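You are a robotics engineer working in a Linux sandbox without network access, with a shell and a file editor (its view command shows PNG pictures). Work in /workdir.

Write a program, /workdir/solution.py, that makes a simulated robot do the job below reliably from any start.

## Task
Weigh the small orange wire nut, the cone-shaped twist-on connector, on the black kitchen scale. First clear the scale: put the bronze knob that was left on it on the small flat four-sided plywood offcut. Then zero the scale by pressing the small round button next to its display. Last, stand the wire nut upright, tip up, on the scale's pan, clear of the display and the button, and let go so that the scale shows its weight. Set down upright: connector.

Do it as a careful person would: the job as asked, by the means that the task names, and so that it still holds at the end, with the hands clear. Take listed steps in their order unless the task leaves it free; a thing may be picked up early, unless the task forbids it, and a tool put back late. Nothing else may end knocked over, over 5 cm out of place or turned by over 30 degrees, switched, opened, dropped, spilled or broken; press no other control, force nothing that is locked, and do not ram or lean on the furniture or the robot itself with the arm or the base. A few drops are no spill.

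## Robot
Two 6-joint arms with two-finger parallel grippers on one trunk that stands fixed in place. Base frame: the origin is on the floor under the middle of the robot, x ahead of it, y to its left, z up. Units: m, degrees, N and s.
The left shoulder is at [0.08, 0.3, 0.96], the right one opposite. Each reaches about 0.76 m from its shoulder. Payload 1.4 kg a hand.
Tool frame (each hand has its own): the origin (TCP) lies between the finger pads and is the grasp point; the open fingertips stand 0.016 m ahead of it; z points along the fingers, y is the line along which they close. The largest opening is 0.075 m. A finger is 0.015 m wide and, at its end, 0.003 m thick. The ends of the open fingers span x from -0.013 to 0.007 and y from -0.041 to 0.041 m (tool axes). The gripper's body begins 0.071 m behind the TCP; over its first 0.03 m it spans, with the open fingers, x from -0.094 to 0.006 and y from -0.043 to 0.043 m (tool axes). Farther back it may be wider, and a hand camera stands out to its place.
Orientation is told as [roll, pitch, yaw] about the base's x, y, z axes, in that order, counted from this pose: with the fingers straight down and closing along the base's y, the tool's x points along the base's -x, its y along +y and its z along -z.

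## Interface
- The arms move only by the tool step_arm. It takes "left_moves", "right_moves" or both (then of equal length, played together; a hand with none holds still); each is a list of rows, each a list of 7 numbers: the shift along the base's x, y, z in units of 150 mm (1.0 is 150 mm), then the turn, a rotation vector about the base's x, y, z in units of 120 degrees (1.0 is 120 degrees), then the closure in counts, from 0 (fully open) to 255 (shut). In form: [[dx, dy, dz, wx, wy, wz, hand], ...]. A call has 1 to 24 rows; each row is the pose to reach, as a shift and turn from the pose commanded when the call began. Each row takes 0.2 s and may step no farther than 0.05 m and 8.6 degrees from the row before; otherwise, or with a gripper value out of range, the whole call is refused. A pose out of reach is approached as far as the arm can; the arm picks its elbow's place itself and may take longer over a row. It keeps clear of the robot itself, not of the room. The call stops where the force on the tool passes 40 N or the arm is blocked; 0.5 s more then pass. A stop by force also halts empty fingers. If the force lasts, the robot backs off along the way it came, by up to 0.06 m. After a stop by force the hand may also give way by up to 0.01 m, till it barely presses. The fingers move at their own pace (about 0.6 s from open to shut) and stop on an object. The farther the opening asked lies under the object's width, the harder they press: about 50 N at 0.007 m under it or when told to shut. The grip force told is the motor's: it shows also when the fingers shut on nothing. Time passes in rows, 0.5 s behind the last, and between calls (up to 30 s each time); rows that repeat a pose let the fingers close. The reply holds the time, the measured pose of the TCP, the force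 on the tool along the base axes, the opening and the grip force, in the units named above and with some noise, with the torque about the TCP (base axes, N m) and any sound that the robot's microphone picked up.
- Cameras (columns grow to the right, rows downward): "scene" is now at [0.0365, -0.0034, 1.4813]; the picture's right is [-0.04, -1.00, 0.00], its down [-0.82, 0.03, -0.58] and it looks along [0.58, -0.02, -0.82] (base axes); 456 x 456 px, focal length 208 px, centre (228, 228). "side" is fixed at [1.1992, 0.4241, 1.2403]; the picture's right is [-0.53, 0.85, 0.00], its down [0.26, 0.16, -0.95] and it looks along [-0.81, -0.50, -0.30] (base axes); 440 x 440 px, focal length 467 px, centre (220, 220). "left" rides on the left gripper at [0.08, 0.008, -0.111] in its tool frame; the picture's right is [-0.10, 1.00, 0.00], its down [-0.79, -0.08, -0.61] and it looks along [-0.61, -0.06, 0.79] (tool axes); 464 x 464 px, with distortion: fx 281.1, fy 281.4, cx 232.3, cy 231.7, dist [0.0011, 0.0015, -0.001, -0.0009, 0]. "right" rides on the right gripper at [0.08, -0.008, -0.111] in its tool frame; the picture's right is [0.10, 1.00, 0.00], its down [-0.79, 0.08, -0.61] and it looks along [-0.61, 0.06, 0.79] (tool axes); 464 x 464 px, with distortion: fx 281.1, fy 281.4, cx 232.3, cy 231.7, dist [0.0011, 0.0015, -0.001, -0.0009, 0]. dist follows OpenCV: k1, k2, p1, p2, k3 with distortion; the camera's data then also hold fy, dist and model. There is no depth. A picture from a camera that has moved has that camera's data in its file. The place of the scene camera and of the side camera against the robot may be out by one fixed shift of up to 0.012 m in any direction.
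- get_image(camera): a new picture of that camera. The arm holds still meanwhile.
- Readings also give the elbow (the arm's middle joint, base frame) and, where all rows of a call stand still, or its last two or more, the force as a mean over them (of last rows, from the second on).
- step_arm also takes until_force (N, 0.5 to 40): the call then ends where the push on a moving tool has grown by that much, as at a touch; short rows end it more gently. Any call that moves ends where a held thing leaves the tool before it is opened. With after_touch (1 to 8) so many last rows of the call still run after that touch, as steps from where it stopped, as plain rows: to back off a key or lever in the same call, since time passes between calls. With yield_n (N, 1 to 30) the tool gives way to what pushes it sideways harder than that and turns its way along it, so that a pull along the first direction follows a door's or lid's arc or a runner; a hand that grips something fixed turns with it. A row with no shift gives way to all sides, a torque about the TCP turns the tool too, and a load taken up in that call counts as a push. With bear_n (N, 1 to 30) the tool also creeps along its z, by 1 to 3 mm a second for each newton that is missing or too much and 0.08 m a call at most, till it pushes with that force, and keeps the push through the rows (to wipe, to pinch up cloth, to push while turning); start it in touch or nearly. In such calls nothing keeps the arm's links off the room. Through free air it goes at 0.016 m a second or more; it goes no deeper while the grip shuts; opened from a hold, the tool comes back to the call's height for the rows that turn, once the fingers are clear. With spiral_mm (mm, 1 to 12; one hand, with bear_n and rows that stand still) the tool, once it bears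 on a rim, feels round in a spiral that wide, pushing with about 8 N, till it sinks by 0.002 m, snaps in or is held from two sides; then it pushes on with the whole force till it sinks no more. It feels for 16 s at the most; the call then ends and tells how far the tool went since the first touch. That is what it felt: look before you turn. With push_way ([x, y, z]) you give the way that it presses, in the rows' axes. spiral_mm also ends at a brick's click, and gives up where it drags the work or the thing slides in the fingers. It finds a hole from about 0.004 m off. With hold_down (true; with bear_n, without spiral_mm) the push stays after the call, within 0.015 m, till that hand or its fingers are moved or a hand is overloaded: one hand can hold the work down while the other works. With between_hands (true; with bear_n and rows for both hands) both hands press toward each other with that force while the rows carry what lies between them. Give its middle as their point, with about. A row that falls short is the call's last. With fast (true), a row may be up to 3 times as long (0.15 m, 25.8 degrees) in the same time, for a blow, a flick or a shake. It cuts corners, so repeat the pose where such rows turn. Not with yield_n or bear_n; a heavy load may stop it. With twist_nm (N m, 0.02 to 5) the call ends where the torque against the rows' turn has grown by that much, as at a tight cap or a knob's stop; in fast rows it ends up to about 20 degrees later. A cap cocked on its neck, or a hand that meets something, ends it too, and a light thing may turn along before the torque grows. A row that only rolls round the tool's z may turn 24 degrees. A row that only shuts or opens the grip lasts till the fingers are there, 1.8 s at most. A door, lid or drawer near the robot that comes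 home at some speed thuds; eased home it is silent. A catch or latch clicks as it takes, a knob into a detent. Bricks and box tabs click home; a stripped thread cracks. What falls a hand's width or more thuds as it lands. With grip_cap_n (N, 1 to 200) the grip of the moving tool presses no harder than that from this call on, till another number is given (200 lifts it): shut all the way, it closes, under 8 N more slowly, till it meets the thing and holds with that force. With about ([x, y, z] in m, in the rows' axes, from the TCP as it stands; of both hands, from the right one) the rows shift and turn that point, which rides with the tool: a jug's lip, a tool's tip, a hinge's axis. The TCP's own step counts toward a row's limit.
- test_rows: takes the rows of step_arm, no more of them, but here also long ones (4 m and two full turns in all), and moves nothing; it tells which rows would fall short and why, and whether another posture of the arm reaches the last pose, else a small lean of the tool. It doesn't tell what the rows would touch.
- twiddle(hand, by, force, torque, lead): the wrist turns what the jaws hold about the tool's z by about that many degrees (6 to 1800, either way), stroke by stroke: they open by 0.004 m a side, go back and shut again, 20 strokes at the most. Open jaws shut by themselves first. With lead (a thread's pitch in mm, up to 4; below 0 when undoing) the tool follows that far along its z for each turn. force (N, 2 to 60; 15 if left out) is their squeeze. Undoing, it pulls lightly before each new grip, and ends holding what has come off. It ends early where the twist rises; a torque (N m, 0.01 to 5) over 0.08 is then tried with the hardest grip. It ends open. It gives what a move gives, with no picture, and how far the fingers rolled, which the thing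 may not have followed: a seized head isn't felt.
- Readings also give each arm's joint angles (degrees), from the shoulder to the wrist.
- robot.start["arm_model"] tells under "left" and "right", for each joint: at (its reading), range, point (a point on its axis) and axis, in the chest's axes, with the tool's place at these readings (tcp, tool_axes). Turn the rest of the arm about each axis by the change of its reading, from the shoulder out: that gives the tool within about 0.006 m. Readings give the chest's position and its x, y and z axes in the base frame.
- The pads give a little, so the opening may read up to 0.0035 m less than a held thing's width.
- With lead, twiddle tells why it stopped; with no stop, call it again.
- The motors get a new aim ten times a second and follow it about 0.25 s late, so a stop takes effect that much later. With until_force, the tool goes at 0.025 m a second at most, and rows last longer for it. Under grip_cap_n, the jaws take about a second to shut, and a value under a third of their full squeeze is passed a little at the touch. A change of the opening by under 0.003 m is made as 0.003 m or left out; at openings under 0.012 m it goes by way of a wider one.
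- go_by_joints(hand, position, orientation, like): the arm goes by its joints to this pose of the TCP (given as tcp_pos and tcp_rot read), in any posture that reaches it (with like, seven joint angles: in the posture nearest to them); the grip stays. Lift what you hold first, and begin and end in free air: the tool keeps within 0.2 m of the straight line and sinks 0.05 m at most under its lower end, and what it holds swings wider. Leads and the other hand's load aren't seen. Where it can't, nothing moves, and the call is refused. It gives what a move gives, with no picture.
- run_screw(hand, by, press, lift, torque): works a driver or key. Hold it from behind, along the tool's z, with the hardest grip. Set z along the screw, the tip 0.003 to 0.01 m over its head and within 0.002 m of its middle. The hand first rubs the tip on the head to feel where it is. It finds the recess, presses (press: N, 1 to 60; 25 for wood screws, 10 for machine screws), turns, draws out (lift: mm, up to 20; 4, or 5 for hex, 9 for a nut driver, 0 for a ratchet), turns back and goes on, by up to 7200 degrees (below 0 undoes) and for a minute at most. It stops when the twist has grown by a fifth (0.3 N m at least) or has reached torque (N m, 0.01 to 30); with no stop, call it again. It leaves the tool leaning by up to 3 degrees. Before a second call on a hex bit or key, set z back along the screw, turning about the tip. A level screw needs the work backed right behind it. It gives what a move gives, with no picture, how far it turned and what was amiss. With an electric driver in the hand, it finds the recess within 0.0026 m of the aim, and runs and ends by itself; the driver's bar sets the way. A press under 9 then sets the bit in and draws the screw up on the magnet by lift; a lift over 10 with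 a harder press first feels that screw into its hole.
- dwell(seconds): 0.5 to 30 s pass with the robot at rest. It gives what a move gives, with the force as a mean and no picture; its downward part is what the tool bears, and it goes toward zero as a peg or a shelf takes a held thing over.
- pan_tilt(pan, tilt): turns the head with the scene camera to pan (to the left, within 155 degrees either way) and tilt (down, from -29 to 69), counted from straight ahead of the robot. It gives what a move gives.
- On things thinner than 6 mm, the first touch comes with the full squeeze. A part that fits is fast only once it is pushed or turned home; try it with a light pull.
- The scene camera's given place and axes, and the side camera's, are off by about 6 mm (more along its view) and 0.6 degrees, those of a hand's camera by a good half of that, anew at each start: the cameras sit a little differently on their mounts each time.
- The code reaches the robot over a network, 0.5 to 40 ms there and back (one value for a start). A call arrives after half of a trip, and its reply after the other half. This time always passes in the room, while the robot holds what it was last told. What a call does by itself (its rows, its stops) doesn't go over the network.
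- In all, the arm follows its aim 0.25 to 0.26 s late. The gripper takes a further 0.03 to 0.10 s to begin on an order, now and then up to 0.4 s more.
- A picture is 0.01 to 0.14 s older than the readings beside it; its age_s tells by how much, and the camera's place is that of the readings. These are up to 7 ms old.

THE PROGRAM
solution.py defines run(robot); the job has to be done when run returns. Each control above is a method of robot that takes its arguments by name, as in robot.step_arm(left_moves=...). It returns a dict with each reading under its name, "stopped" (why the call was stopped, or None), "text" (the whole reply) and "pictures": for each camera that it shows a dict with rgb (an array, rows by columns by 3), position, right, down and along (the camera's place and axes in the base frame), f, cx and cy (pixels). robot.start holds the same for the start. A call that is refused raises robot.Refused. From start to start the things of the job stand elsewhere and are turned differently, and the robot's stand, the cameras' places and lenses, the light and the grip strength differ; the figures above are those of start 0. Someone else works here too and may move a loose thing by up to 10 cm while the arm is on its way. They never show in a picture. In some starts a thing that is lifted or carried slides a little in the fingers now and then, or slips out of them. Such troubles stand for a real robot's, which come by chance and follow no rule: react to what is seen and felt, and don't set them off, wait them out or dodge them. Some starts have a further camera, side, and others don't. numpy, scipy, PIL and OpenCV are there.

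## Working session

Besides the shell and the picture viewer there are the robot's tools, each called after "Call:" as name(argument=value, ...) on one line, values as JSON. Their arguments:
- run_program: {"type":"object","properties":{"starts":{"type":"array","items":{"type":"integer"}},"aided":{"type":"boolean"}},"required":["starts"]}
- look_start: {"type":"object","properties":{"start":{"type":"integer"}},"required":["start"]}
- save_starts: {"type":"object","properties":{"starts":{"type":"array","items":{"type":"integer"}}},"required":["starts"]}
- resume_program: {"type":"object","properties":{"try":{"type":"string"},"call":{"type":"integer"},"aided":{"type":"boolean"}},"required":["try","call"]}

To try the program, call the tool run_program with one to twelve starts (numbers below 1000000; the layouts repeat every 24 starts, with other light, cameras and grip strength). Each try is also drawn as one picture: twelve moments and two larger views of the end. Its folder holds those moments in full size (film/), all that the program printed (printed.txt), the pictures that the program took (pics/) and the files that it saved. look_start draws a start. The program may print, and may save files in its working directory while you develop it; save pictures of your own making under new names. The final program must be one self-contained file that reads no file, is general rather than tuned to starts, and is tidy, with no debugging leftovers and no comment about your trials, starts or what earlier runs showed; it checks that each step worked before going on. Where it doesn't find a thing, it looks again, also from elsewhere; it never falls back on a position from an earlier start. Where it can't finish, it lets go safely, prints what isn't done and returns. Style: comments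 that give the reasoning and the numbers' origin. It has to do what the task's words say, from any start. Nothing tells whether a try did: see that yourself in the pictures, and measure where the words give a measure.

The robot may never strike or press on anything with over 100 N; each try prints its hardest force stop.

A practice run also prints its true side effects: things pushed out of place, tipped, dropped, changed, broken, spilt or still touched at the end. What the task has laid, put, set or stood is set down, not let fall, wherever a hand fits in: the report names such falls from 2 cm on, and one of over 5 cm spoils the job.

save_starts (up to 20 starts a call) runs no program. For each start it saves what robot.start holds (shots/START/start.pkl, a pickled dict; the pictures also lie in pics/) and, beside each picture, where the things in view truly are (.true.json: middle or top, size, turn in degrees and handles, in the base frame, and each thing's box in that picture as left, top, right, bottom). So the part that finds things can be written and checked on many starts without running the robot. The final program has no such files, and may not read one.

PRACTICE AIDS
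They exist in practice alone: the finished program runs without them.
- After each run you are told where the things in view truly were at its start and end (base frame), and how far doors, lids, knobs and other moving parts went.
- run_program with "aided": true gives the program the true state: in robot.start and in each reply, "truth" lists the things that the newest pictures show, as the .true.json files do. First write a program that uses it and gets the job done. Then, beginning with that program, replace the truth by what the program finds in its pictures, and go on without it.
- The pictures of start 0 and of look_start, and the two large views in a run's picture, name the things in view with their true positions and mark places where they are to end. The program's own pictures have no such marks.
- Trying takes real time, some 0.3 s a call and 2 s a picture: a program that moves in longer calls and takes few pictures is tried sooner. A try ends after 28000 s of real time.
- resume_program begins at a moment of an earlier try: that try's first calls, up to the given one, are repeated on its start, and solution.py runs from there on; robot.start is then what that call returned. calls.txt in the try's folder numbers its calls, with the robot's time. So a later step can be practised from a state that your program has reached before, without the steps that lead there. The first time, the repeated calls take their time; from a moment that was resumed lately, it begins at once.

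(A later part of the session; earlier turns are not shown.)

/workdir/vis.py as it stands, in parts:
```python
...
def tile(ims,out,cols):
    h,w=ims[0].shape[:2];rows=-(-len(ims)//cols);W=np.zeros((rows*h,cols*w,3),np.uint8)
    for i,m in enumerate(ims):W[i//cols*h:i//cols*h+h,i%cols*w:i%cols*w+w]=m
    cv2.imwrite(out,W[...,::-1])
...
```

Call:
run_program(starts=[1024,1025,1026,1027,1028,1029,1030,1031,1032,1033,1034,1035])

```text
start 1024: the program ran to its end; ended at 119 s after 79 calls; force stops 0; side effects: none; picture: runs/027_start1024/film.png
truly, at the start (base frame, m): bronze cabinet knob middle [0.619, -0.096, 0.911], turned 165.0 degrees; plywood offcut middle [0.68, -0.265, 0.889], turned 49.0 degrees; kitchen scale tare button middle [0.564, -0.155, 0.899], slid to -0.0 (shut 0.0, open 0.002); wire connector middle [0.699, 0.097, 0.892], turned 158.0 degrees; kitchen scale pan top [0.668, -0.1, 0.898], turned -90.0 degrees; shelf support clip middle [0.66, 0.16, 0.886], turned 90.0 degrees; kitchen scale middle [0.65, -0.1, 0.889], turned -90.0 degrees; third hinge screw middle [0.83, 0.256, 0.912], slid to 0.0 (shut 0.0, open 0.014); flat marking pencil middle [0.77, 0.532, 0.883], turned 98.0 degrees
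truly, at the end (base frame, m): bronze cabinet knob middle [0.682, -0.267, 0.911], turned 148.0 degrees; plywood offcut middle [0.68, -0.265, 0.889], turned 49.0 degrees; kitchen scale tare button middle [0.564, -0.155, 0.899], slid to -0.0 (shut 0.0, open 0.002); wire connector middle [0.627, -0.073, 0.91], turned 142.0 degrees; kitchen scale pan top [0.668, -0.1, 0.898], turned -90.0 degrees; cedar shim middle [0.71, -0.68, 0.883], turned 88.0 degrees; flat marking pencil middle [0.77, 0.532, 0.883], turned 98.0 degrees; shelf support clip middle [0.66, 0.16, 0.886], turned 90.0 degrees; cedar shim middle [0.76, -0.68, 0.883], turned 93.0 degrees; marking awl middle [0.824, 0.51, 0.894], turned 94.0 degrees
truly, parts that move: kitchen scale tare button slides from 0 (shut) to 2 (open) mm: -0 at the start, -0 to 2 on the way, -0 at the end; third hinge screw slides from 0 (shut) to 14 (open) mm: 0 at the start, 0 to 0 on the way, 0 at the end; first hinge screw slides from 0 (shut) to 14 (open) mm: 0 at the start, 0 to 0 on the way, 0 at the end; second hinge screw slides from 0 (shut) to 14 (open) mm: 0 at the start, 0 to 0 on the way, 0 at the end; fourth hinge screw slides from 0 (shut) to 14 (open) mm: 14 at the start, 14 to 14 on the way, 14 at the end

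start 1025: the program ran to its end; ended at 205 s after 114 calls; force stops 0; side effects: none; picture: runs/027_start1025/film.png
truly, at the start (base frame, m): bronze cabinet knob middle [0.765, 0.023, 0.911], turned 77.0 degrees; plywood offcut middle [0.63, -0.139, 0.889], turned 123.0 degrees; kitchen scale tare button middle [0.614, -0.005, 0.899], slid to -0.0 (shut 0.0, open 0.002); wire connector middle [0.794, 0.314, 0.892], turned -121.0 degrees; kitchen scale pan top [0.718, 0.05, 0.898], turned -90.0 degrees; shelf support clip middle [0.71, 0.31, 0.886], turned 90.0 degrees; kitchen scale middle [0.7, 0.05, 0.889], turned -90.0 degrees; cedar shim middle [0.76, -0.53, 0.883], turned 88.0 degrees
truly, at the end (base frame, m): bronze cabinet knob middle [0.631, -0.138, 0.911], turned 64.0 degrees; plywood offcut middle [0.63, -0.139, 0.889], turned 124.0 degrees; kitchen scale tare button middle [0.614, -0.005, 0.899], slid to -0.0 (shut 0.0, open 0.002); wire connector middle [0.704, 0.062, 0.91], turned -143.0 degrees; kitchen scale pan top [0.718, 0.05, 0.898], turned -90.0 degrees; shelf support clip middle [0.71, 0.31, 0.886], turned 90.0 degrees; cedar shim middle [0.76, -0.53, 0.883], turned 88.0 degrees; vise crank handle middle [0.451, -0.83, 0.959], turned to 0.0 degrees (shut 0.0, open 2880.0); vise sliding jaw middle [0.567, -0.83, 0.96], slid to 0.0 (shut 0.0, open 0.048); cedar shim middle [0.81, -0.53, 0.883], turned 93.0 degrees
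truly, parts that move: kitchen scale tare button slides from 0 (shut) to 2 (open) mm: -0 at the start, -0 to 2 on the way, -0 at the end; vise sliding jaw slides from 0 (shut) to 48 (open) mm: 0 at the start, 0 to 0 on the way, 0 at the end; first hinge screw slides from 0 (shut) to 14 (open) mm: 0 at the start, 0 to 0 on the way, 0 at the end; second hinge screw slides from 0 (shut) to 14 (open) mm: 0 at the start, 0 to 0 on the way, 0 at the end; third hinge screw slides from 0 (shut) to 14 (open) mm: 0 at the start, 0 to 0 on the way, 0 at the end; fourth hinge screw slides from 0 (shut) to 14 (open) mm: 14 at the start, 14 to 14 on the way, 14 at the end; first dowel slides from 0 (shut) to 16 (open) mm: 0 at the start, 0 to 0 on the way, 0 at the end; vise crank handle turns from 0 (shut) to 2880 (open) degrees: 0 at the start, 0 to 0 on the way, 0 at the end

start 1026: the program ran to its end; ended at 125 s after 74 calls; force stops 0; side effects: none; picture: runs/027_start1026/film.png
truly, at the start (base frame, m): bronze cabinet knob middle [0.673, -0.008, 0.911], turned 77.0 degrees; plywood offcut middle [0.545, -0.218, 0.889], turned -109.0 degrees; kitchen scale tare button middle [0.564, -0.105, 0.899], slid to -0.0 (shut 0.0, open 0.002); wire connector middle [0.586, 0.095, 0.892], turned -139.0 degrees; kitchen scale pan top [0.668, -0.05, 0.898], turned -90.0 degrees; shelf support clip middle [0.66, 0.21, 0.886], turned 90.0 degrees; kitchen scale middle [0.65, -0.05, 0.889], turned -90.0 degrees; cedar shim middle [0.71, -0.63, 0.883], turned 88.0 degrees
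truly, at the end (base frame, m): bronze cabinet knob middle [0.545, -0.217, 0.911], turned 62.0 degrees; plywood offcut middle [0.545, -0.218, 0.889], turned -109.0 degrees; kitchen scale tare button middle [0.564, -0.105, 0.899], slid to -0.0 (shut 0.0, open 0.002); wire connector middle [0.624, -0.039, 0.91], turned -148.0 degrees; kitchen scale pan top [0.668, -0.05, 0.898], turned -90.0 degrees; cedar shim middle [0.71, -0.63, 0.883], turned 88.0 degrees; shelf support clip middle [0.66, 0.21, 0.886], turned 90.0 degrees; flat marking pencil middle [0.77, 0.582, 0.883], turned 98.0 degrees; cedar shim middle [0.76, -0.63, 0.883], turned 93.0 degrees
truly, parts that move: kitchen scale tare button slides from 0 (shut) to 2 (open) mm: -0 at the start, -0 to 2 on the way, -0 at the end; first hinge screw slides from 0 (shut) to 14 (open) mm: 0 at the start, 0 to 0 on the way, 0 at the end; second hinge screw slides from 0 (shut) to 14 (open) mm: 0 at the start, 0 to 0 on the way, 0 at the end; third hinge screw slides from 0 (shut) to 14 (open) mm: 0 at the start, 0 to 0 on the way, 0 at the end

start 1027: the program ran to its end; ended at 133 s after 83 calls; force stops 0; side effects: none; picture: runs/027_start1027/film.png
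truly, at the start (base frame, m): bronze cabinet knob middle [0.623, 0.007, 0.911], turned -15.0 degrees; plywood offcut middle [0.543, -0.188, 0.889], turned -82.0 degrees; kitchen scale tare button middle [0.564, -0.005, 0.899], slid to -0.0 (shut 0.0, open 0.002); wire connector middle [0.58, 0.301, 0.892], turned -66.0 degrees; kitchen scale pan top [0.668, 0.05, 0.898], turned -90.0 degrees; shelf support clip middle [0.66, 0.31, 0.886], turned 90.0 degrees; kitchen scale middle [0.65, 0.05, 0.889], turned -90.0 degrees; cedar shim middle [0.71, -0.53, 0.883], turned 88.0 degrees; cedar shim middle [0.76, -0.53, 0.883], turned 93.0 degrees
truly, at the end (base frame, m): bronze cabinet knob middle [0.542, -0.189, 0.911], turned -30.0 degrees; plywood offcut middle [0.543, -0.188, 0.889], turned -82.0 degrees; kitchen scale tare button middle [0.564, -0.005, 0.899], slid to -0.0 (shut 0.0, open 0.002); wire connector middle [0.65, 0.05, 0.91], turned -88.0 degrees; kitchen scale pan top [0.668, 0.05, 0.898], turned -90.0 degrees; shelf support clip middle [0.66, 0.31, 0.886], turned 90.0 degrees; cedar shim middle [0.71, -0.53, 0.883], turned 88.0 degrees; cedar shim middle [0.76, -0.53, 0.883], turned 93.0 degrees; vise sliding jaw middle [0.517, -0.83, 0.96], slid to 0.0 (shut 0.0, open 0.048); flat marking pencil middle [0.77, 0.682, 0.883], turned 98.0 degrees
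truly, parts that move: kitchen scale tare button slides from 0 (shut) to 2 (open) mm: -0 at the start, -0 to 2 on the way, -0 at the end; first hinge screw slides from 0 (shut) to 14 (open) mm: 0 at the start, 0 to 0 on the way, 0 at the end; second hinge screw slides from 0 (shut) to 14 (open) mm: 0 at the start, 0 to 0 on the way, 0 at the end; third hinge screw slides from 0 (shut) to 14 (open) mm: 0 at the start, 0 to 0 on the way, 0 at the end; vise sliding jaw slides from 0 (shut) to 48 (open) mm: 0 at the start, 0 to 0 on the way, 0 at the end

start 1028: the program ran to its end; ended at 126 s after 77 calls; force stops 0; side effects: none; picture: runs/027_start1028/film.png
truly, at the start (base frame, m): bronze cabinet knob middle [0.615, 0.091, 0.911], turned -45.0 degrees; plywood offcut middle [0.668, -0.202, 0.889], turned -23.0 degrees; kitchen scale tare button middle [0.564, -0.005, 0.899], slid to -0.0 (shut 0.0, open 0.002); wire connector middle [0.569, 0.209, 0.892], turned 178.0 degrees; kitchen scale pan top [0.668, 0.05, 0.898], turned -90.0 degrees; shelf support clip middle [0.66, 0.31, 0.886], turned 90.0 degrees; kitchen scale middle [0.65, 0.05, 0.889], turned -90.0 degrees; cedar shim middle [0.71, -0.53, 0.883], turned 88.0 degrees; cedar shim middle [0.76, -0.53, 0.883], turned 93.0 degrees; second hinge screw middle [0.83, 0.214, 0.912], slid to 0.0 (shut 0.0, open 0.014)
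truly, at the end (base frame, m): bronze cabinet knob middle [0.666, -0.205, 0.911], turned -71.0 degrees; plywood offcut middle [0.668, -0.202, 0.889], turned -23.0 degrees; kitchen scale tare button middle [0.564, -0.005, 0.899], slid to -0.0 (shut 0.0, open 0.002); wire connector middle [0.652, 0.048, 0.91], turned 165.0 degrees; kitchen scale pan top [0.668, 0.05, 0.898], turned -90.0 degrees; shelf support clip middle [0.66, 0.31, 0.886], turned 90.0 degrees; cedar shim middle [0.71, -0.53, 0.883], turned 88.0 degrees; cedar shim middle [0.76, -0.53, 0.883], turned 93.0 degrees; vise sliding jaw middle [0.517, -0.83, 0.96], slid to 0.0 (shut 0.0, open 0.048); flat marking pencil middle [0.77, 0.682, 0.883], turned 98.0 degrees
truly, parts that move: kitchen scale tare button slides from 0 (shut) to 2 (open) mm: -0 at the start, -0 to 2 on the way, -0 at the end; second hinge screw slides from 0 (shut) to 14 (open) mm: 0 at the start, 0 to 0 on the way, 0 at the end; vise crank handle turns from 0 (shut) to 2880 (open) degrees: 0 at the start, 0 to 0 on the way, 0 at the end; vise sliding jaw slides from 0 (shut) to 48 (open) mm: 0 at the start, 0 to 0 on the way, 0 at the end; first hinge screw slides from 0 (shut) to 14 (open) mm: 0 at the start, 0 to 0 on the way, 0 at the end; third hinge screw slides from 0 (shut) to 14 (open) mm: 0 at the start, 0 to 0 on the way, 0 at the end

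start 1029: the program ran to its end; ended at 167 s after 95 calls; force stops 0; side effects: none; picture: runs/027_start1029/film.png
truly, at the start (base frame, m): bronze cabinet knob middle [0.665, 0.064, 0.911], turned 134.0 degrees; plywood offcut middle [0.676, -0.165, 0.889], turned 136.0 degrees; kitchen scale tare button middle [0.564, -0.005, 0.899], slid to -0.0 (shut 0.0, open 0.002); wire connector middle [0.625, 0.325, 0.892], turned 30.0 degrees; kitchen scale pan top [0.668, 0.05, 0.898], turned -90.0 degrees; shelf support clip middle [0.66, 0.31, 0.886], turned 90.0 degrees; kitchen scale middle [0.65, 0.05, 0.889], turned -90.0 degrees; cedar shim middle [0.71, -0.53, 0.883], turned 88.0 degrees; cedar shim middle [0.76, -0.53, 0.883], turned 93.0 degrees; second hinge screw middle [0.83, 0.214, 0.912], slid to 0.0 (shut 0.0, open 0.014)
truly, at the end (base frame, m): bronze cabinet knob middle [0.677, -0.164, 0.911], turned 112.0 degrees; plywood offcut middle [0.676, -0.165, 0.889], turned 136.0 degrees; kitchen scale tare button middle [0.564, -0.005, 0.899], slid to -0.0 (shut 0.0, open 0.002); wire connector middle [0.65, 0.065, 0.91], turned 8.0 degrees; kitchen scale pan top [0.668, 0.05, 0.898], turned -90.0 degrees; shelf support clip middle [0.66, 0.31, 0.886], turned 90.0 degrees; cedar shim middle [0.71, -0.53, 0.883], turned 88.0 degrees; cedar shim middle [0.76, -0.53, 0.883], turned 93.0 degrees; vise sliding jaw middle [0.517, -0.83, 0.96], slid to 0.0 (shut 0.0, open 0.048); flat marking pencil middle [0.77, 0.682, 0.883], turned 98.0 degrees
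truly, parts that move: kitchen scale tare button slides from 0 (shut) to 2 (open) mm: -0 at the start, -0 to 1.8 on the way, -0 at the end; second hinge screw slides from 0 (shut) to 14 (open) mm: 0 at the start, 0 to 0 on the way, 0 at the end; first hinge screw slides from 0 (shut) to 14 (open) mm: 0 at the start, 0 to 0 on the way, 0 at the end; third hinge screw slides from 0 (shut) to 14 (open) mm: 0 at the start, 0 to 0 on the way, 0 at the end; fourth hinge screw slides from 0 (shut) to 14 (open) mm: 14 at the start, 14 to 14 on the way, 14 at the end; first dowel slides from 0 (shut) to 16 (open) mm: 0 at the start, 0 to 0 on the way, 0 at the end; vise sliding jaw slides from 0 (shut) to 48 (open) mm: 0 at the start, 0 to 0 on the way, 0 at the end

start 1030: the program ran to its end; ended at 127 s after 80 calls; force stops 0; side effects: none; picture: runs/027_start1030/film.png
truly, at the start (base frame, m): bronze cabinet knob middle [0.638, -0.008, 0.911], turned -132.0 degrees; plywood offcut middle [0.609, -0.262, 0.889], turned 9.0 degrees; kitchen scale tare button middle [0.564, -0.055, 0.899], slid to -0.0 (shut 0.0, open 0.002); wire connector middle [0.642, 0.186, 0.892], turned -27.0 degrees; kitchen scale pan top [0.668, 0.0, 0.898], turned -90.0 degrees; shelf support clip middle [0.66, 0.26, 0.886], turned 90.0 degrees; kitchen scale middle [0.65, 0.0, 0.889], turned -90.0 degrees; cedar shim middle [0.71, -0.58, 0.883], turned 88.0 degrees; cedar shim middle [0.76, -0.58, 0.883], turned 93.0 degrees
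truly, at the end (base frame, m): bronze cabinet knob middle [0.606, -0.265, 0.911], turned -155.0 degrees; plywood offcut middle [0.609, -0.262, 0.889], turned 9.0 degrees; kitchen scale tare button middle [0.564, -0.055, 0.899], slid to -0.0 (shut 0.0, open 0.002); wire connector middle [0.635, 0.014, 0.91], turned -41.0 degrees; kitchen scale pan top [0.668, 0.0, 0.898], turned -90.0 degrees; cedar shim middle [0.71, -0.58, 0.883], turned 88.0 degrees; shelf support clip middle [0.66, 0.26, 0.886], turned 90.0 degrees; cedar shim middle [0.76, -0.58, 0.883], turned 93.0 degrees; flat marking pencil middle [0.77, 0.632, 0.883], turned 98.0 degrees
truly, parts that move: kitchen scale tare button slides from 0 (shut) to 2 (open) mm: -0 at the start, -0 to 2 on the way, -0 at the end; vise crank handle turns from 0 (shut) to 2880 (open) degrees: 0 at the start, 0 to 0 on the way, 0 at the end; vise sliding jaw slides from 0 (shut) to 48 (open) mm: 0 at the start, 0 to 0 on the way, 0 at the end; first hinge screw slides from 0 (shut) to 14 (open) mm: 0 at the start, 0 to 0 on the way, 0 at the end; second hinge screw slides from 0 (shut) to 14 (open) mm: 0 at the start, 0 to 0 on the way, 0 at the end; third hinge screw slides from 0 (shut) to 14 (open) mm: 0 at the start, 0 to 0 on the way, 0 at the end; fourth hinge screw slides from 0 (shut) to 14 (open) mm: 14 at the start, 14 to 14 on the way, 14 at the end

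start 1031: the program ran to its end; ended at 159 s after 90 calls; force stops 0; side effects: none; picture: runs/027_start1031/film.png
truly, at the start (base frame, m): bronze cabinet knob middle [0.668, -0.034, 0.911], turned 145.0 degrees; plywood offcut middle [0.519, -0.236, 0.889], turned 10.0 degrees; kitchen scale tare button middle [0.564, -0.055, 0.899], slid to -0.0 (shut 0.0, open 0.002); wire connector middle [0.614, 0.158, 0.892], turned 141.0 degrees; kitchen scale pan top [0.668, 0.0, 0.898], turned -90.0 degrees; shelf support clip middle [0.66, 0.26, 0.886], turned 90.0 degrees; kitchen scale middle [0.65, 0.0, 0.889], turned -90.0 degrees; cedar shim middle [0.71, -0.58, 0.883], turned 88.0 degrees; cedar shim middle [0.76, -0.58, 0.883], turned 93.0 degrees
truly, at the end (base frame, m): bronze cabinet knob middle [0.517, -0.239, 0.911], turned 121.0 degrees; plywood offcut middle [0.519, -0.236, 0.889], turned 10.0 degrees; kitchen scale tare button middle [0.564, -0.055, 0.899], slid to -0.0 (shut 0.0, open 0.002); wire connector middle [0.635, 0.015, 0.91], turned 129.0 degrees; kitchen scale pan top [0.668, 0.0, 0.898], turned -90.0 degrees; cedar shim middle [0.71, -0.58, 0.883], turned 88.0 degrees; shelf support clip middle [0.66, 0.26, 0.886], turned 90.0 degrees; cedar shim middle [0.76, -0.58, 0.883], turned 93.0 degrees; flat marking pencil middle [0.77, 0.632, 0.883], turned 98.0 degrees; marking awl middle [0.824, 0.61, 0.894], turned 94.0 degrees; vise sliding jaw middle [0.517, -0.88, 0.96], slid to 0.0 (shut 0.0, open 0.048)
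truly, parts that move: kitchen scale tare button slides from 0 (shut) to 2 (open) mm: -0 at the start, -0 to 2 on the way, -0 at the end; vise crank handle turns from 0 (shut) to 2880 (open) degrees: 0 at the start, 0 to 0 on the way, 0 at the end; vise sliding jaw slides from 0 (shut) to 48 (open) mm: 0 at the start, 0 to 0 on the way, 0 at the end; first hinge screw slides from 0 (shut) to 14 (open) mm: 0 at the start, 0 to 0 on the way, 0 at the end; second hinge screw slides from 0 (shut) to 14 (open) mm: 0 at the start, 0 to 0 on the way, 0 at the end; third hinge screw slides from 0 (shut) to 14 (open) mm: 0 at the start, 0 to 0 on the way, 0 at the end; fourth hinge screw slides from 0 (shut) to 14 (open) mm: 14 at the start, 14 to 14 on the way, 14 at the end
Trying to put the knob on the offcut: the knob is no longer where it was seen.

start 1032: the program ran to its end; ended at 372 s after 217 calls; force stops 0; side effects: none; picture: runs/027_start1032/film.png
truly, at the start (base frame, m): bronze cabinet knob middle [0.658, 0.044, 0.911], turned 164.0 degrees; plywood offcut middle [0.658, -0.272, 0.889], turned 1.0 degrees; kitchen scale tare button middle [0.564, -0.055, 0.899], slid to -0.0 (shut 0.0, open 0.002); wire connector middle [0.701, 0.257, 0.892], turned 124.0 degrees; kitchen scale pan top [0.668, 0.0, 0.898], turned -90.0 degrees; shelf support clip middle [0.66, 0.26, 0.886], turned 90.0 degrees; kitchen scale middle [0.65, 0.0, 0.889], turned -90.0 degrees; cedar shim middle [0.71, -0.58, 0.883], turned 88.0 degrees; third hinge screw middle [0.83, 0.356, 0.912], slid to 0.0 (shut 0.0, open 0.014); cedar shim middle [0.76, -0.58, 0.883], turned 93.0 degrees
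truly, at the end (base frame, m): bronze cabinet knob middle [0.652, -0.276, 0.911], turned 139.0 degrees; plywood offcut middle [0.658, -0.271, 0.889], turned 1.0 degrees; kitchen scale tare button middle [0.563, -0.055, 0.899], slid to -0.0 (shut 0.0, open 0.002); wire connector middle [0.65, 0.014, 0.91], turned 102.0 degrees; kitchen scale pan top [0.667, -0.001, 0.898], turned -90.0 degrees; cedar shim middle [0.71, -0.58, 0.883], turned 88.0 degrees; shelf support clip middle [0.66, 0.26, 0.886], turned 90.0 degrees; cedar shim middle [0.76, -0.58, 0.883], turned 93.0 degrees; vise crank handle middle [0.401, -0.88, 0.959], turned to 0.0 degrees (shut 0.0, open 2880.0); vise sliding jaw middle [0.517, -0.88, 0.96], slid to 0.0 (shut 0.0, open 0.048); flat marking pencil middle [0.77, 0.632, 0.883], turned 98.0 degrees
truly, parts that move: kitchen scale tare button slides from 0 (shut) to 2 (open) mm: -0 at the start, -0 to 2 on the way, -0 at the end; third hinge screw slides from 0 (shut) to 14 (open) mm: 0 at the start, 0 to 0 on the way, 0 at the end; vise crank handle turns from 0 (shut) to 2880 (open) degrees: 0 at the start, 0 to 0 on the way, 0 at the end; vise sliding jaw slides from 0 (shut) to 48 (open) mm: 0 at the start, 0 to 0 on the way, 0 at the end; first hinge screw slides from 0 (shut) to 14 (open) mm: 0 at the start, 0 to 0 on the way, 0 at the end; second hinge screw slides from 0 (shut) to 14 (open) mm: 0 at the start, 0 to 0 on the way, 0 at the end; fourth hinge screw slides from 0 (shut) to 14 (open) mm: 14 at the start, 14 to 14 on the way, 14 at the end; first dowel slides from 0 (shut) to 16 (open) mm: 0 at the start, 0 to 0 on the way, 0 at the end
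Trying to zero the scale: the button did not click.
Trying to zero the scale: the button did not click.
Trying to zero the scale: the button did not click.
Trying to zero the scale: the button did not click.
Trying to zero the scale: the button did not click.
Trying to zero the scale: the button did not click.

start 1033: the program ran to its end; ended at 152 s after 91 calls; force stops 0; side effects: none; picture: runs/027_start1033/film.png
truly, at the start (base frame, m): bronze cabinet knob middle [0.603, -0.051, 0.911], turned -145.0 degrees; plywood offcut middle [0.502, -0.206, 0.889], turned 90.0 degrees; kitchen scale tare button middle [0.564, -0.055, 0.899], slid to -0.0 (shut 0.0, open 0.002); wire connector middle [0.616, 0.125, 0.892], turned 179.0 degrees; kitchen scale pan top [0.668, 0.0, 0.898], turned -90.0 degrees; kitchen scale middle [0.65, 0.0, 0.889], turned -90.0 degrees; cedar shim middle [0.71, -0.58, 0.883], turned 88.0 degrees; cedar shim middle [0.76, -0.58, 0.883], turned 93.0 degrees
truly, at the end (base frame, m): bronze cabinet knob middle [0.506, -0.207, 0.911], turned -156.0 degrees; plywood offcut middle [0.502, -0.206, 0.889], turned 90.0 degrees; kitchen scale tare button middle [0.564, -0.055, 0.899], slid to -0.0 (shut 0.0, open 0.002); wire connector middle [0.633, 0.016, 0.91], turned 172.0 degrees; kitchen scale pan top [0.668, 0.0, 0.898], turned -90.0 degrees; cedar shim middle [0.71, -0.58, 0.883], turned 88.0 degrees; cedar shim middle [0.76, -0.58, 0.883], turned 93.0 degrees; flat marking pencil middle [0.77, 0.632, 0.883], turned 98.0 degrees; vise sliding jaw middle [0.517, -0.88, 0.96], slid to 0.0 (shut 0.0, open 0.048); marking awl middle [0.824, 0.61, 0.894], turned 94.0 degrees
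truly, parts that move: kitchen scale tare button slides from 0 (shut) to 2 (open) mm: -0 at the start, -0 to 2 on the way, -0 at the end; vise sliding jaw slides from 0 (shut) to 48 (open) mm: 0 at the start, 0 to 0 on the way, 0 at the end; first hinge screw slides from 0 (shut) to 14 (open) mm: 0 at the start, 0 to 0 on the way, 0 at the end; second hinge screw slides from 0 (shut) to 14 (open) mm: 0 at the start, 0 to 0 on the way, 0 at the end; third hinge screw slides from 0 (shut) to 14 (open) mm: 0 at the start, 0 to 0 on the way, 0 at the end
Trying to stand the wire nut on the pan: the wire nut is no longer where it was seen.

start 1034: the program ran to its end; ended at 140 s after 91 calls; force stops 0; side effects: none; picture: runs/027_start1034/film.png
truly, at the start (base frame, m): bronze cabinet knob middle [0.673, -0.098, 0.911], turned -146.0 degrees; plywood offcut middle [0.603, -0.37, 0.889], turned -153.0 degrees; kitchen scale tare button middle [0.564, -0.105, 0.899], slid to -0.0 (shut 0.0, open 0.002); wire connector middle [0.67, 0.265, 0.892], turned 118.0 degrees; kitchen scale pan top [0.668, -0.05, 0.898], turned -90.0 degrees; shelf support clip middle [0.66, 0.21, 0.886], turned 90.0 degrees; kitchen scale middle [0.65, -0.05, 0.889], turned -90.0 degrees; third hinge screw middle [0.83, 0.306, 0.912], slid to 0.0 (shut 0.0, open 0.014); cedar shim middle [0.71, -0.63, 0.883], turned 88.0 degrees
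truly, at the end (base frame, m): bronze cabinet knob middle [0.602, -0.368, 0.911], turned -171.0 degrees; plywood offcut middle [0.603, -0.37, 0.889], turned -153.0 degrees; kitchen scale tare button middle [0.564, -0.105, 0.899], slid to -0.0 (shut 0.0, open 0.002); wire connector middle [0.622, -0.036, 0.91], turned 90.0 degrees; kitchen scale pan top [0.668, -0.05, 0.898], turned -90.0 degrees; cedar shim middle [0.71, -0.63, 0.883], turned 88.0 degrees; shelf support clip middle [0.66, 0.21, 0.886], turned 90.0 degrees; flat marking pencil middle [0.77, 0.582, 0.883], turned 98.0 degrees; cedar shim middle [0.76, -0.63, 0.883], turned 93.0 degrees; marking awl middle [0.824, 0.56, 0.894], turned 94.0 degrees
truly, parts that move: kitchen scale tare button slides from 0 (shut) to 2 (open) mm: -0 at the start, -0 to 2 on the way, -0 at the end; third hinge screw slides from 0 (shut) to 14 (open) mm: 0 at the start, 0 to 0 on the way, 0 at the end; first hinge screw slides from 0 (shut) to 14 (open) mm: 0 at the start, 0 to 0 on the way, 0 at the end; second hinge screw slides from 0 (shut) to 14 (open) mm: 0 at the start, 0 to 0 on the way, 0 at the end; first dowel slides from 0 (shut) to 16 (open) mm: 0 at the start, 0 to 0 on the way, 0 at the end; fourth hinge screw slides from 0 (shut) to 14 (open) mm: 14 at the start, 14 to 14 on the way, 14 at the end

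start 1035: the program ran to its end; ended at 116 s after 77 calls; force stops 0; side effects: none; picture: runs/027_start1035/film.png
truly, at the start (base frame, m): bronze cabinet knob middle [0.606, 0.045, 0.911], turned -73.0 degrees; plywood offcut middle [0.653, -0.107, 0.889], turned 23.0 degrees; kitchen scale tare button middle [0.564, 0.045, 0.899], slid to -0.0 (shut 0.0, open 0.002); wire connector middle [0.731, 0.212, 0.892], turned 158.0 degrees; kitchen scale pan top [0.668, 0.1, 0.898], turned -90.0 degrees; shelf support clip middle [0.66, 0.36, 0.886], turned 90.0 degrees; kitchen scale middle [0.65, 0.1, 0.889], turned -90.0 degrees; cedar shim middle [0.71, -0.48, 0.883], turned 88.0 degrees; cedar shim middle [0.76, -0.48, 0.883], turned 93.0 degrees; first hinge screw middle [0.83, 0.216, 0.912], slid to 0.0 (shut 0.0, open 0.014)
truly, at the end (base frame, m): bronze cabinet knob middle [0.649, -0.11, 0.911], turned -88.0 degrees; plywood offcut middle [0.653, -0.107, 0.889], turned 23.0 degrees; kitchen scale tare button middle [0.564, 0.045, 0.899], slid to -0.0 (shut 0.0, open 0.002); wire connector middle [0.667, 0.097, 0.91], turned 147.0 degrees; kitchen scale pan top [0.668, 0.1, 0.898], turned -90.0 degrees; shelf support clip middle [0.66, 0.36, 0.886], turned 90.0 degrees; cedar shim middle [0.71, -0.48, 0.883], turned 88.0 degrees; vise crank handle middle [0.401, -0.78, 0.959], turned to 0.0 degrees (shut 0.0, open 2880.0); vise sliding jaw middle [0.517, -0.78, 0.96], slid to 0.0 (shut 0.0, open 0.048); cedar shim middle [0.76, -0.48, 0.883], turned 93.0 degrees
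truly, parts that move: kitchen scale tare button slides from 0 (shut) to 2 (open) mm: -0 at the start, -0 to 1.9 on the way, -0 at the end; first hinge screw slides from 0 (shut) to 14 (open) mm: 0 at the start, 0 to 0 on the way, 0 at the end; third hinge screw slides from 0 (shut) to 14 (open) mm: 0 at the start, 0 to 0 on the way, 0 at the end; vise crank handle turns from 0 (shut) to 2880 (open) degrees: 0 at the start, 0 to 0 on the way, 0 at the end; vise sliding jaw slides from 0 (shut) to 48 (open) mm: 0 at the start, 0 to 0 on the way, 0 at the end; second hinge screw slides from 0 (shut) to 14 (open) mm: 0 at the start, 0 to 0 on the way, 0 at the end
```

```bash
cd /workdir && awk '{printf "%s:%s%s ", $1,substr($4,1,1),($4=="step_arm"?"":"@"$2)}' runs/027_start1032/calls.txt; echo; ls runs/027_start1032/pics/*.png | xargs -n1 basename | tr '\n' ' '; python - <<'E'
import cv2,glob,numpy as np
from vis import tile
fs=[f for f in sorted(glob.glob('runs/027_start1032/pics/*_right.png'))]
ims=[]
for f in fs[9:]:
    im=cv2.imread(f)[::-1,::-1,::-1][130:400,100:370].copy();im=cv2.resize(im,(213,213),interpolation=cv2.INTER_AREA);cv2.putText(im,f.split('/')[-1][:3],(2,14),0,.5,(255,255,0));ims.append(im)
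tile(ims,'v/m.png',6)
E
```

```text
1:g@0.9 2:s 3:g@4.4 4:s 5:p@8.3 6:g@8.4 7:s 8:g@17.2 9:s 10:g@20.9 11:s 12:g@24.7 13:s 14:s 15:g@35.5 16:s 17:s 18:s 19:g@44.5 20:s 21:s 22:g@47.6 23:s 24:s 25:s 26:s 27:s 28:s 29:g@64.1 30:s 31:s 32:g@74.9 33:s 34:g@77.5 35:s 36:s 37:g@82.5 38:s 39:g@84.4 40:s 41:s 42:s 43:g@88.2 44:s 45:g@89.5 46:s 47:s 48:s 49:s 50:g@94.7 51:s 52:s 53:g@101.2 54:s 55:s 56:s 57:s 58:s 59:s 60:g@111.4 61:s 62:g@115.4 63:s 64:s 65:g@119.2 66:s 67:g@121.1 68:s 69:s 70:s 71:s 72:s 73:s 74:s 75:s 76:s 77:s 78:s 79:p@141.4 80:g@141.4 81:s 82:g@147.8 83:s 84:s 85:g@151.6 86:s 87:g@153.4 88:s 89:s 90:s 91:s 92:s 93:s 94:s 95:s 96:s 97:s 98:p@172.7 99:g@172.8 100:s 101:g@179.5 102:s 103:s 104:g@183.2 105:s 106:g@185.0 107:s 108:s 109:s 110:s 111:s 112:s 113:s 114:s 115:s 116:s 117:p@204.3 118:g@204.3 119:s 120:g@211.5 121:s 122:s 123:g@215.2 124:s 125:s 126:g@218.1 127:s 128:s 129:s 130:s 131:s 132:s 133:s 134:s 135:s 136:s 137:s 138:p@238.4 139:g@238.5 140:s 141:g@245.6 142:s 143:s 144:g@249.4 145:s 146:s 147:g@252.4 148:s 149:s 150:s 151:s 152:s 153:s 154:s 155:s 156:s 157:s 158:p@271.6 159:g@271.7 160:s 161:g@278.7 162:s 163:s 164:g@282.3 165:s 166:g@284.1 167:s 168:s 169:s 170:s 171:s 172:s 173:s 174:s 175:s 176:s 177:s 178:p@304.6 179:g@304.7 180:s 181:g@311.9 182:s 183:s 184:g@315.6 185:s 186:g@317.5 187:s 188:s 189:s 190:s 191:s 192:s 193:s 194:s 195:g@336.0 196:s 197:g@339.2 198:s 199:s 200:g@343.3 201:s 202:g@345.2 203:s 204:g@346.7 205:s 206:s 207:g@350.4 208:s 209:g@355.7 210:s 211:s 212:s 213:s 214:s 215:s 216:g@365.8 217:s 
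000_left.png 000_right.png 000_scene.png 000_side.png 007_scene.png 010_right.png 012_right.png 015_right.png 019_left.png 025_left.png 028_left.png 038_left.png 042_right.png 045_right.png 049_right.png 051_right.png 056_right.png 058_right.png 064_right.png 068_right.png 076_right.png 079_right.png 082_right.png 084_right.png 100_scene.png 102_right.png 106_right.png 108_right.png 122_scene.png 124_right.png 128_right.png 130_right.png 144_scene.png 146_right.png 150_right.png 153_right.png 167_scene.png 169_right.png 172_right.png 176_right.png 189_scene.png 191_right.png 194_right.png 196_right.png 211_scene.png 213_right.png 216_right.png 218_right.png 228_left.png 231_left.png 234_left.png 236_left.png 238_left.png 241_left.png 243_left.png 251_left.png 
```

View /workdir/v/m.png

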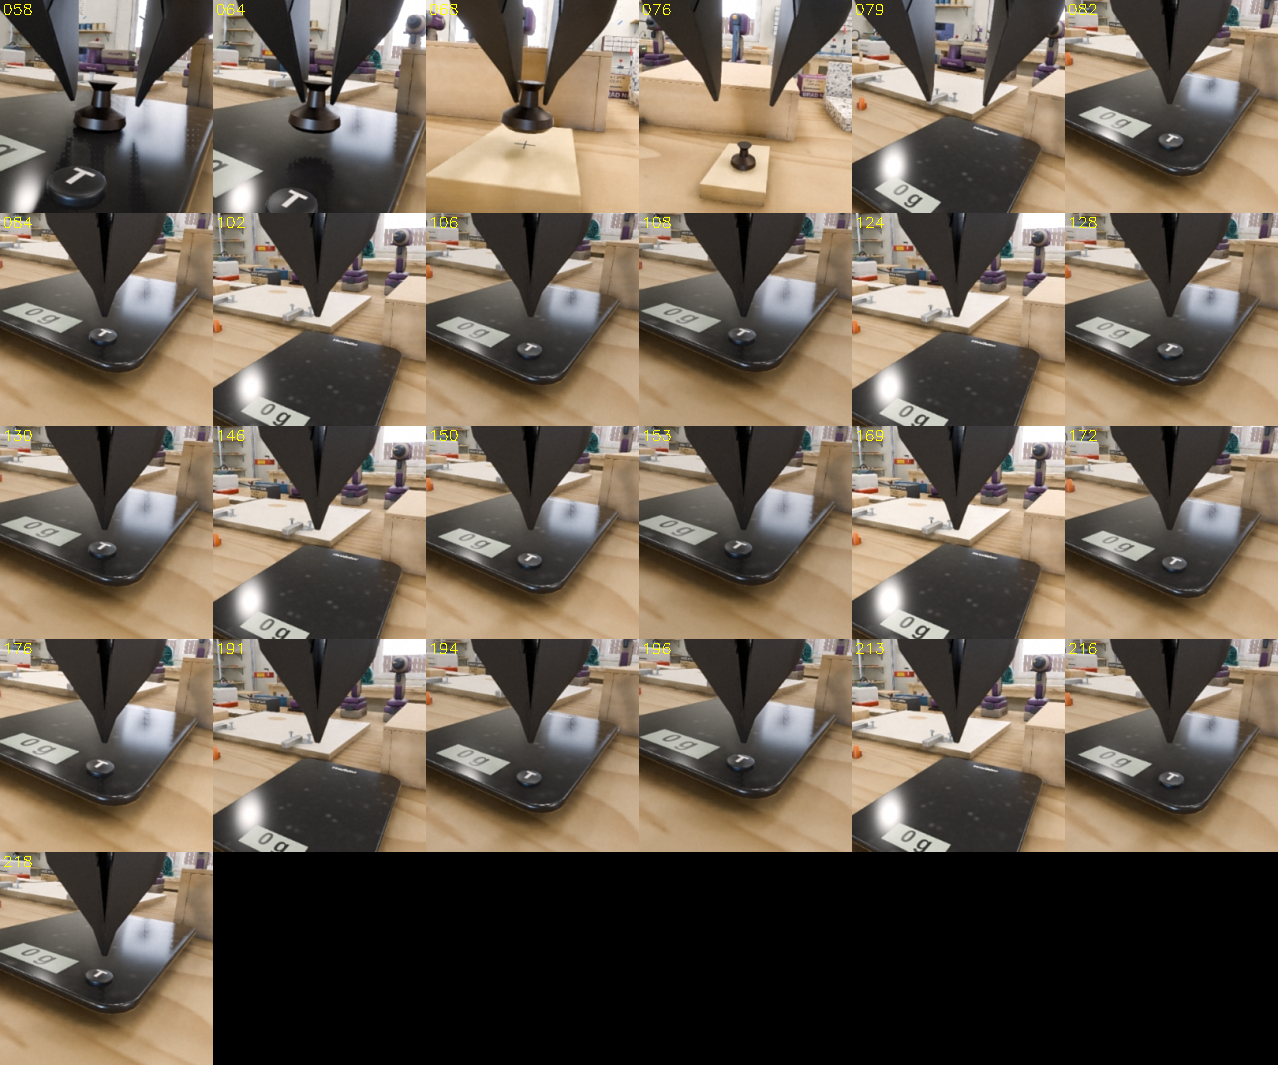

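```bash
cd /workdir && cat > solution.py <<'E'
def run(robot):
    t = robot.start["text"]
    print([l for l in t.split("\n") if "right_t" in l or "right_c" in l or "heard" in l or "stop" in l or l.startswith("t:")])
    r = robot.get_image(camera="right")
    robot.get_image(camera="side")
    print([x["now"] for x in r.get("truth") or [] if "button" in x["name"]])
E
```

```text
(no output)
```

Call:
resume_program(try="027_start1032", call=69, aided=true)

```text
start 1032: the program ran to its end; ended at 124 s after 2 calls; force stops 0; side effects: none; picture: runs/028_start1032/film.png
truly, at the start (base frame, m): bronze cabinet knob middle [0.658, 0.044, 0.911], turned 164.0 degrees; plywood offcut middle [0.658, -0.272, 0.889], turned 1.0 degrees; kitchen scale tare button middle [0.564, -0.055, 0.899], slid to -0.0 (shut 0.0, open 0.002); wire connector middle [0.701, 0.257, 0.892], turned 124.0 degrees; kitchen scale pan top [0.668, 0.0, 0.898], turned -90.0 degrees; shelf support clip middle [0.66, 0.26, 0.886], turned 90.0 degrees; kitchen scale middle [0.65, 0.0, 0.889], turned -90.0 degrees; cedar shim middle [0.71, -0.58, 0.883], turned 88.0 degrees; third hinge screw middle [0.83, 0.356, 0.912], slid to 0.0 (shut 0.0, open 0.014); cedar shim middle [0.76, -0.58, 0.883], turned 93.0 degrees
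truly, at the end (base frame, m): bronze cabinet knob middle [0.652, -0.276, 0.911], turned 139.0 degrees; plywood offcut middle [0.658, -0.271, 0.889], turned 1.0 degrees; kitchen scale tare button middle [0.564, -0.055, 0.899], slid to -0.0 (shut 0.0, open 0.002); wire connector middle [0.701, 0.257, 0.892], turned 124.0 degrees; kitchen scale pan top [0.668, 0.0, 0.898], turned -90.0 degrees; kitchen scale middle [0.65, 0.0, 0.889], turned -90.0 degrees; first hinge screw middle [0.83, 0.116, 0.912], slid to 0.0 (shut 0.0, open 0.014); shelf support clip middle [0.66, 0.26, 0.886], turned 90.0 degrees; second hinge screw middle [0.83, 0.164, 0.912], slid to 0.0 (shut 0.0, open 0.014); upturned drawer box middle [0.92, -0.2, 0.925], turned 90.0 degrees; flat marking pencil middle [0.77, 0.632, 0.883], turned 98.0 degrees; third hinge screw middle [0.83, 0.356, 0.912], slid to 0.0 (shut 0.0, open 0.014)
truly, parts that move: kitchen scale tare button slides from 0 (shut) to 2 (open) mm: -0 at the start, -0 to -0 on the way, -0 at the end; third hinge screw slides from 0 (shut) to 14 (open) mm: 0 at the start, 0 to 0 on the way, 0 at the end; vise crank handle turns from 0 (shut) to 2880 (open) degrees: 0 at the start, 0 to 0 on the way, 0 at the end; vise sliding jaw slides from 0 (shut) to 48 (open) mm: 0 at the start, 0 to 0 on the way, 0 at the end; first hinge screw slides from 0 (shut) to 14 (open) mm: 0 at the start, 0 to 0 on the way, 0 at the end; second hinge screw slides from 0 (shut) to 14 (open) mm: 0 at the start, 0 to 0 on the way, 0 at the end
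['t: 123.4', 'right_tcp_pos: [0.572, -0.052, 0.9279]', 'right_tcp_rot: [-3.9, -35.4, 31.6]', 'right_contact_force: [0.1, -0.3, -0.5]', 'right_torque: [-0.04, -0.04, -0.02]']
[-0.0]
```

Call:
resume_program(try="027_start1032", call=70, aided=true)

```text
start 1032: the program ran to its end; ended at 126 s after 2 calls; force stops 0; side effects: scale tare is still touched; picture: runs/029_start1032/film.png
truly, at the start (base frame, m): bronze cabinet knob middle [0.658, 0.044, 0.911], turned 164.0 degrees; plywood offcut middle [0.658, -0.272, 0.889], turned 1.0 degrees; kitchen scale tare button middle [0.564, -0.055, 0.899], slid to -0.0 (shut 0.0, open 0.002); wire connector middle [0.701, 0.257, 0.892], turned 124.0 degrees; kitchen scale pan top [0.668, 0.0, 0.898], turned -90.0 degrees; shelf support clip middle [0.66, 0.26, 0.886], turned 90.0 degrees; kitchen scale middle [0.65, 0.0, 0.889], turned -90.0 degrees; cedar shim middle [0.71, -0.58, 0.883], turned 88.0 degrees; third hinge screw middle [0.83, 0.356, 0.912], slid to 0.0 (shut 0.0, open 0.014); cedar shim middle [0.76, -0.58, 0.883], turned 93.0 degrees
truly, at the end (base frame, m): bronze cabinet knob middle [0.652, -0.276, 0.911], turned 139.0 degrees; plywood offcut middle [0.658, -0.271, 0.889], turned 1.0 degrees; kitchen scale tare button middle [0.564, -0.055, 0.899], slid to -0.0 (shut 0.0, open 0.002); wire connector middle [0.701, 0.257, 0.892], turned 124.0 degrees; kitchen scale pan top [0.668, 0.0, 0.898], turned -90.0 degrees; kitchen scale middle [0.65, 0.0, 0.889], turned -90.0 degrees; first hinge screw middle [0.83, 0.116, 0.912], slid to 0.0 (shut 0.0, open 0.014); shelf support clip middle [0.66, 0.26, 0.886], turned 90.0 degrees; second hinge screw middle [0.83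, 0.164, 0.912], slid to 0.0 (shut 0.0, open 0.014); upturned drawer box middle [0.92, -0.2, 0.925], turned 90.0 degrees; flat marking pencil middle [0.77, 0.632, 0.883], turned 98.0 degrees; fourth hinge screw middle [0.83, 0.404, 0.898], slid to 0.014 (shut 0.0, open 0.014); third hinge screw middle [0.83, 0.356, 0.912], slid to 0.0 (shut 0.0, open 0.014)
truly, parts that move: kitchen scale tare button slides from 0 (shut) to 2 (open) mm: -0 at the start, -0 to -0 on the way, -0 at the end; third hinge screw slides from 0 (shut) to 14 (open) mm: 0 at the start, 0 to 0 on the way, 0 at the end; first hinge screw slides from 0 (shut) to 14 (open) mm: 0 at the start, 0 to 0 on the way, 0 at the end; second hinge screw slides from 0 (shut) to 14 (open) mm: 0 at the start, 0 to 0 on the way, 0 at the end; fourth hinge screw slides from 0 (shut) to 14 (open) mm: 14 at the start, 14 to 14 on the way, 14 at the end
['t: 125.6', 'right_tcp_pos: [0.5731, -0.0519, 0.9156]', 'right_tcp_rot: [-4.2, -35.7, 31.7]', 'right_contact_force: [5.1, 2.1, 1.3]', 'right_torque: [-0.06, 0.07, -0.02]']
[-0.0]
```

Call:
resume_program(try="027_start1032", call=74, aided=true)

```text
start 1032: the program ran to its end; ended at 130 s after 2 calls; force stops 0; side effects: scale is still touched; scale tare is still touched; picture: runs/030_start1032/film.png
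truly, at the start (base frame, m): bronze cabinet knob middle [0.658, 0.044, 0.911], turned 164.0 degrees; plywood offcut middle [0.658, -0.272, 0.889], turned 1.0 degrees; kitchen scale tare button middle [0.564, -0.055, 0.899], slid to -0.0 (shut 0.0, open 0.002); wire connector middle [0.701, 0.257, 0.892], turned 124.0 degrees; kitchen scale pan top [0.668, 0.0, 0.898], turned -90.0 degrees; shelf support clip middle [0.66, 0.26, 0.886], turned 90.0 degrees; kitchen scale middle [0.65, 0.0, 0.889], turned -90.0 degrees; cedar shim middle [0.71, -0.58, 0.883], turned 88.0 degrees; third hinge screw middle [0.83, 0.356, 0.912], slid to 0.0 (shut 0.0, open 0.014); cedar shim middle [0.76, -0.58, 0.883], turned 93.0 degrees
truly, at the end (base frame, m): bronze cabinet knob middle [0.652, -0.276, 0.911], turned 139.0 degrees; plywood offcut middle [0.658, -0.271, 0.889], turned 1.0 degrees; kitchen scale tare button middle [0.564, -0.055, 0.899], slid to 0.0 (shut 0.0, open 0.002); wire connector middle [0.701, 0.257, 0.892], turned 124.0 degrees; kitchen scale pan top [0.668, 0.0, 0.898], turned -90.0 degrees; kitchen scale middle [0.65, 0.0, 0.889], turned -90.0 degrees; first hinge screw middle [0.83, 0.116, 0.912], slid to 0.0 (shut 0.0, open 0.014); shelf support clip middle [0.66, 0.26, 0.886], turned 90.0 degrees; second hinge screw middle [0.83, 0.164, 0.912], slid to 0.0 (shut 0.0, open 0.014); upturned drawer box middle [0.92, -0.2, 0.925], turned 90.0 degrees; flat marking pencil middle [0.77, 0.632, 0.883], turned 98.0 degrees; fourth hinge screw middle [0.83, 0.404, 0.898], slid to 0.014 (shut 0.0, open 0.014); third hinge screw middle [0.83, 0.356, 0.912], slid to 0.0 (shut 0.0, open 0.014)
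truly, parts that move: kitchen scale tare button slides from 0 (shut) to 2 (open) mm: -0 at the start, -0 to -0 on the way, 0 at the end; third hinge screw slides from 0 (shut) to 14 (open) mm: 0 at the start, 0 to 0 on the way, 0 at the end; first hinge screw slides from 0 (shut) to 14 (open) mm: 0 at the start, 0 to 0 on the way, 0 at the end; second hinge screw slides from 0 (shut) to 14 (open) mm: 0 at the start, 0 to 0 on the way, 0 at the end; fourth hinge screw slides from 0 (shut) to 14 (open) mm: 14 at the start, 14 to 14 on the way, 14 at the end
['t: 130.2', 'right_tcp_pos: [0.5715, -0.0518, 0.9121]', 'right_tcp_rot: [-4.1, -35.8, 31.8]', 'right_contact_force: [-3.6, -2.3, 7.3]', 'right_torque: [0.05, -0.12, -0.03]']
[0.0]
```

```bash
cd /workdir && cp final_candidate2.py solution.py && ls runs/0{28,29,30}_start1032/pics
```

```text
runs/028_start1032/pics:
089_right.json
089_right.png
090_side.json
090_side.png

runs/029_start1032/pics:
091_right.json
091_right.png
092_side.json
092_side.png

runs/030_start1032/pics:
097_right.json
097_right.png
098_side.json
098_side.png
```

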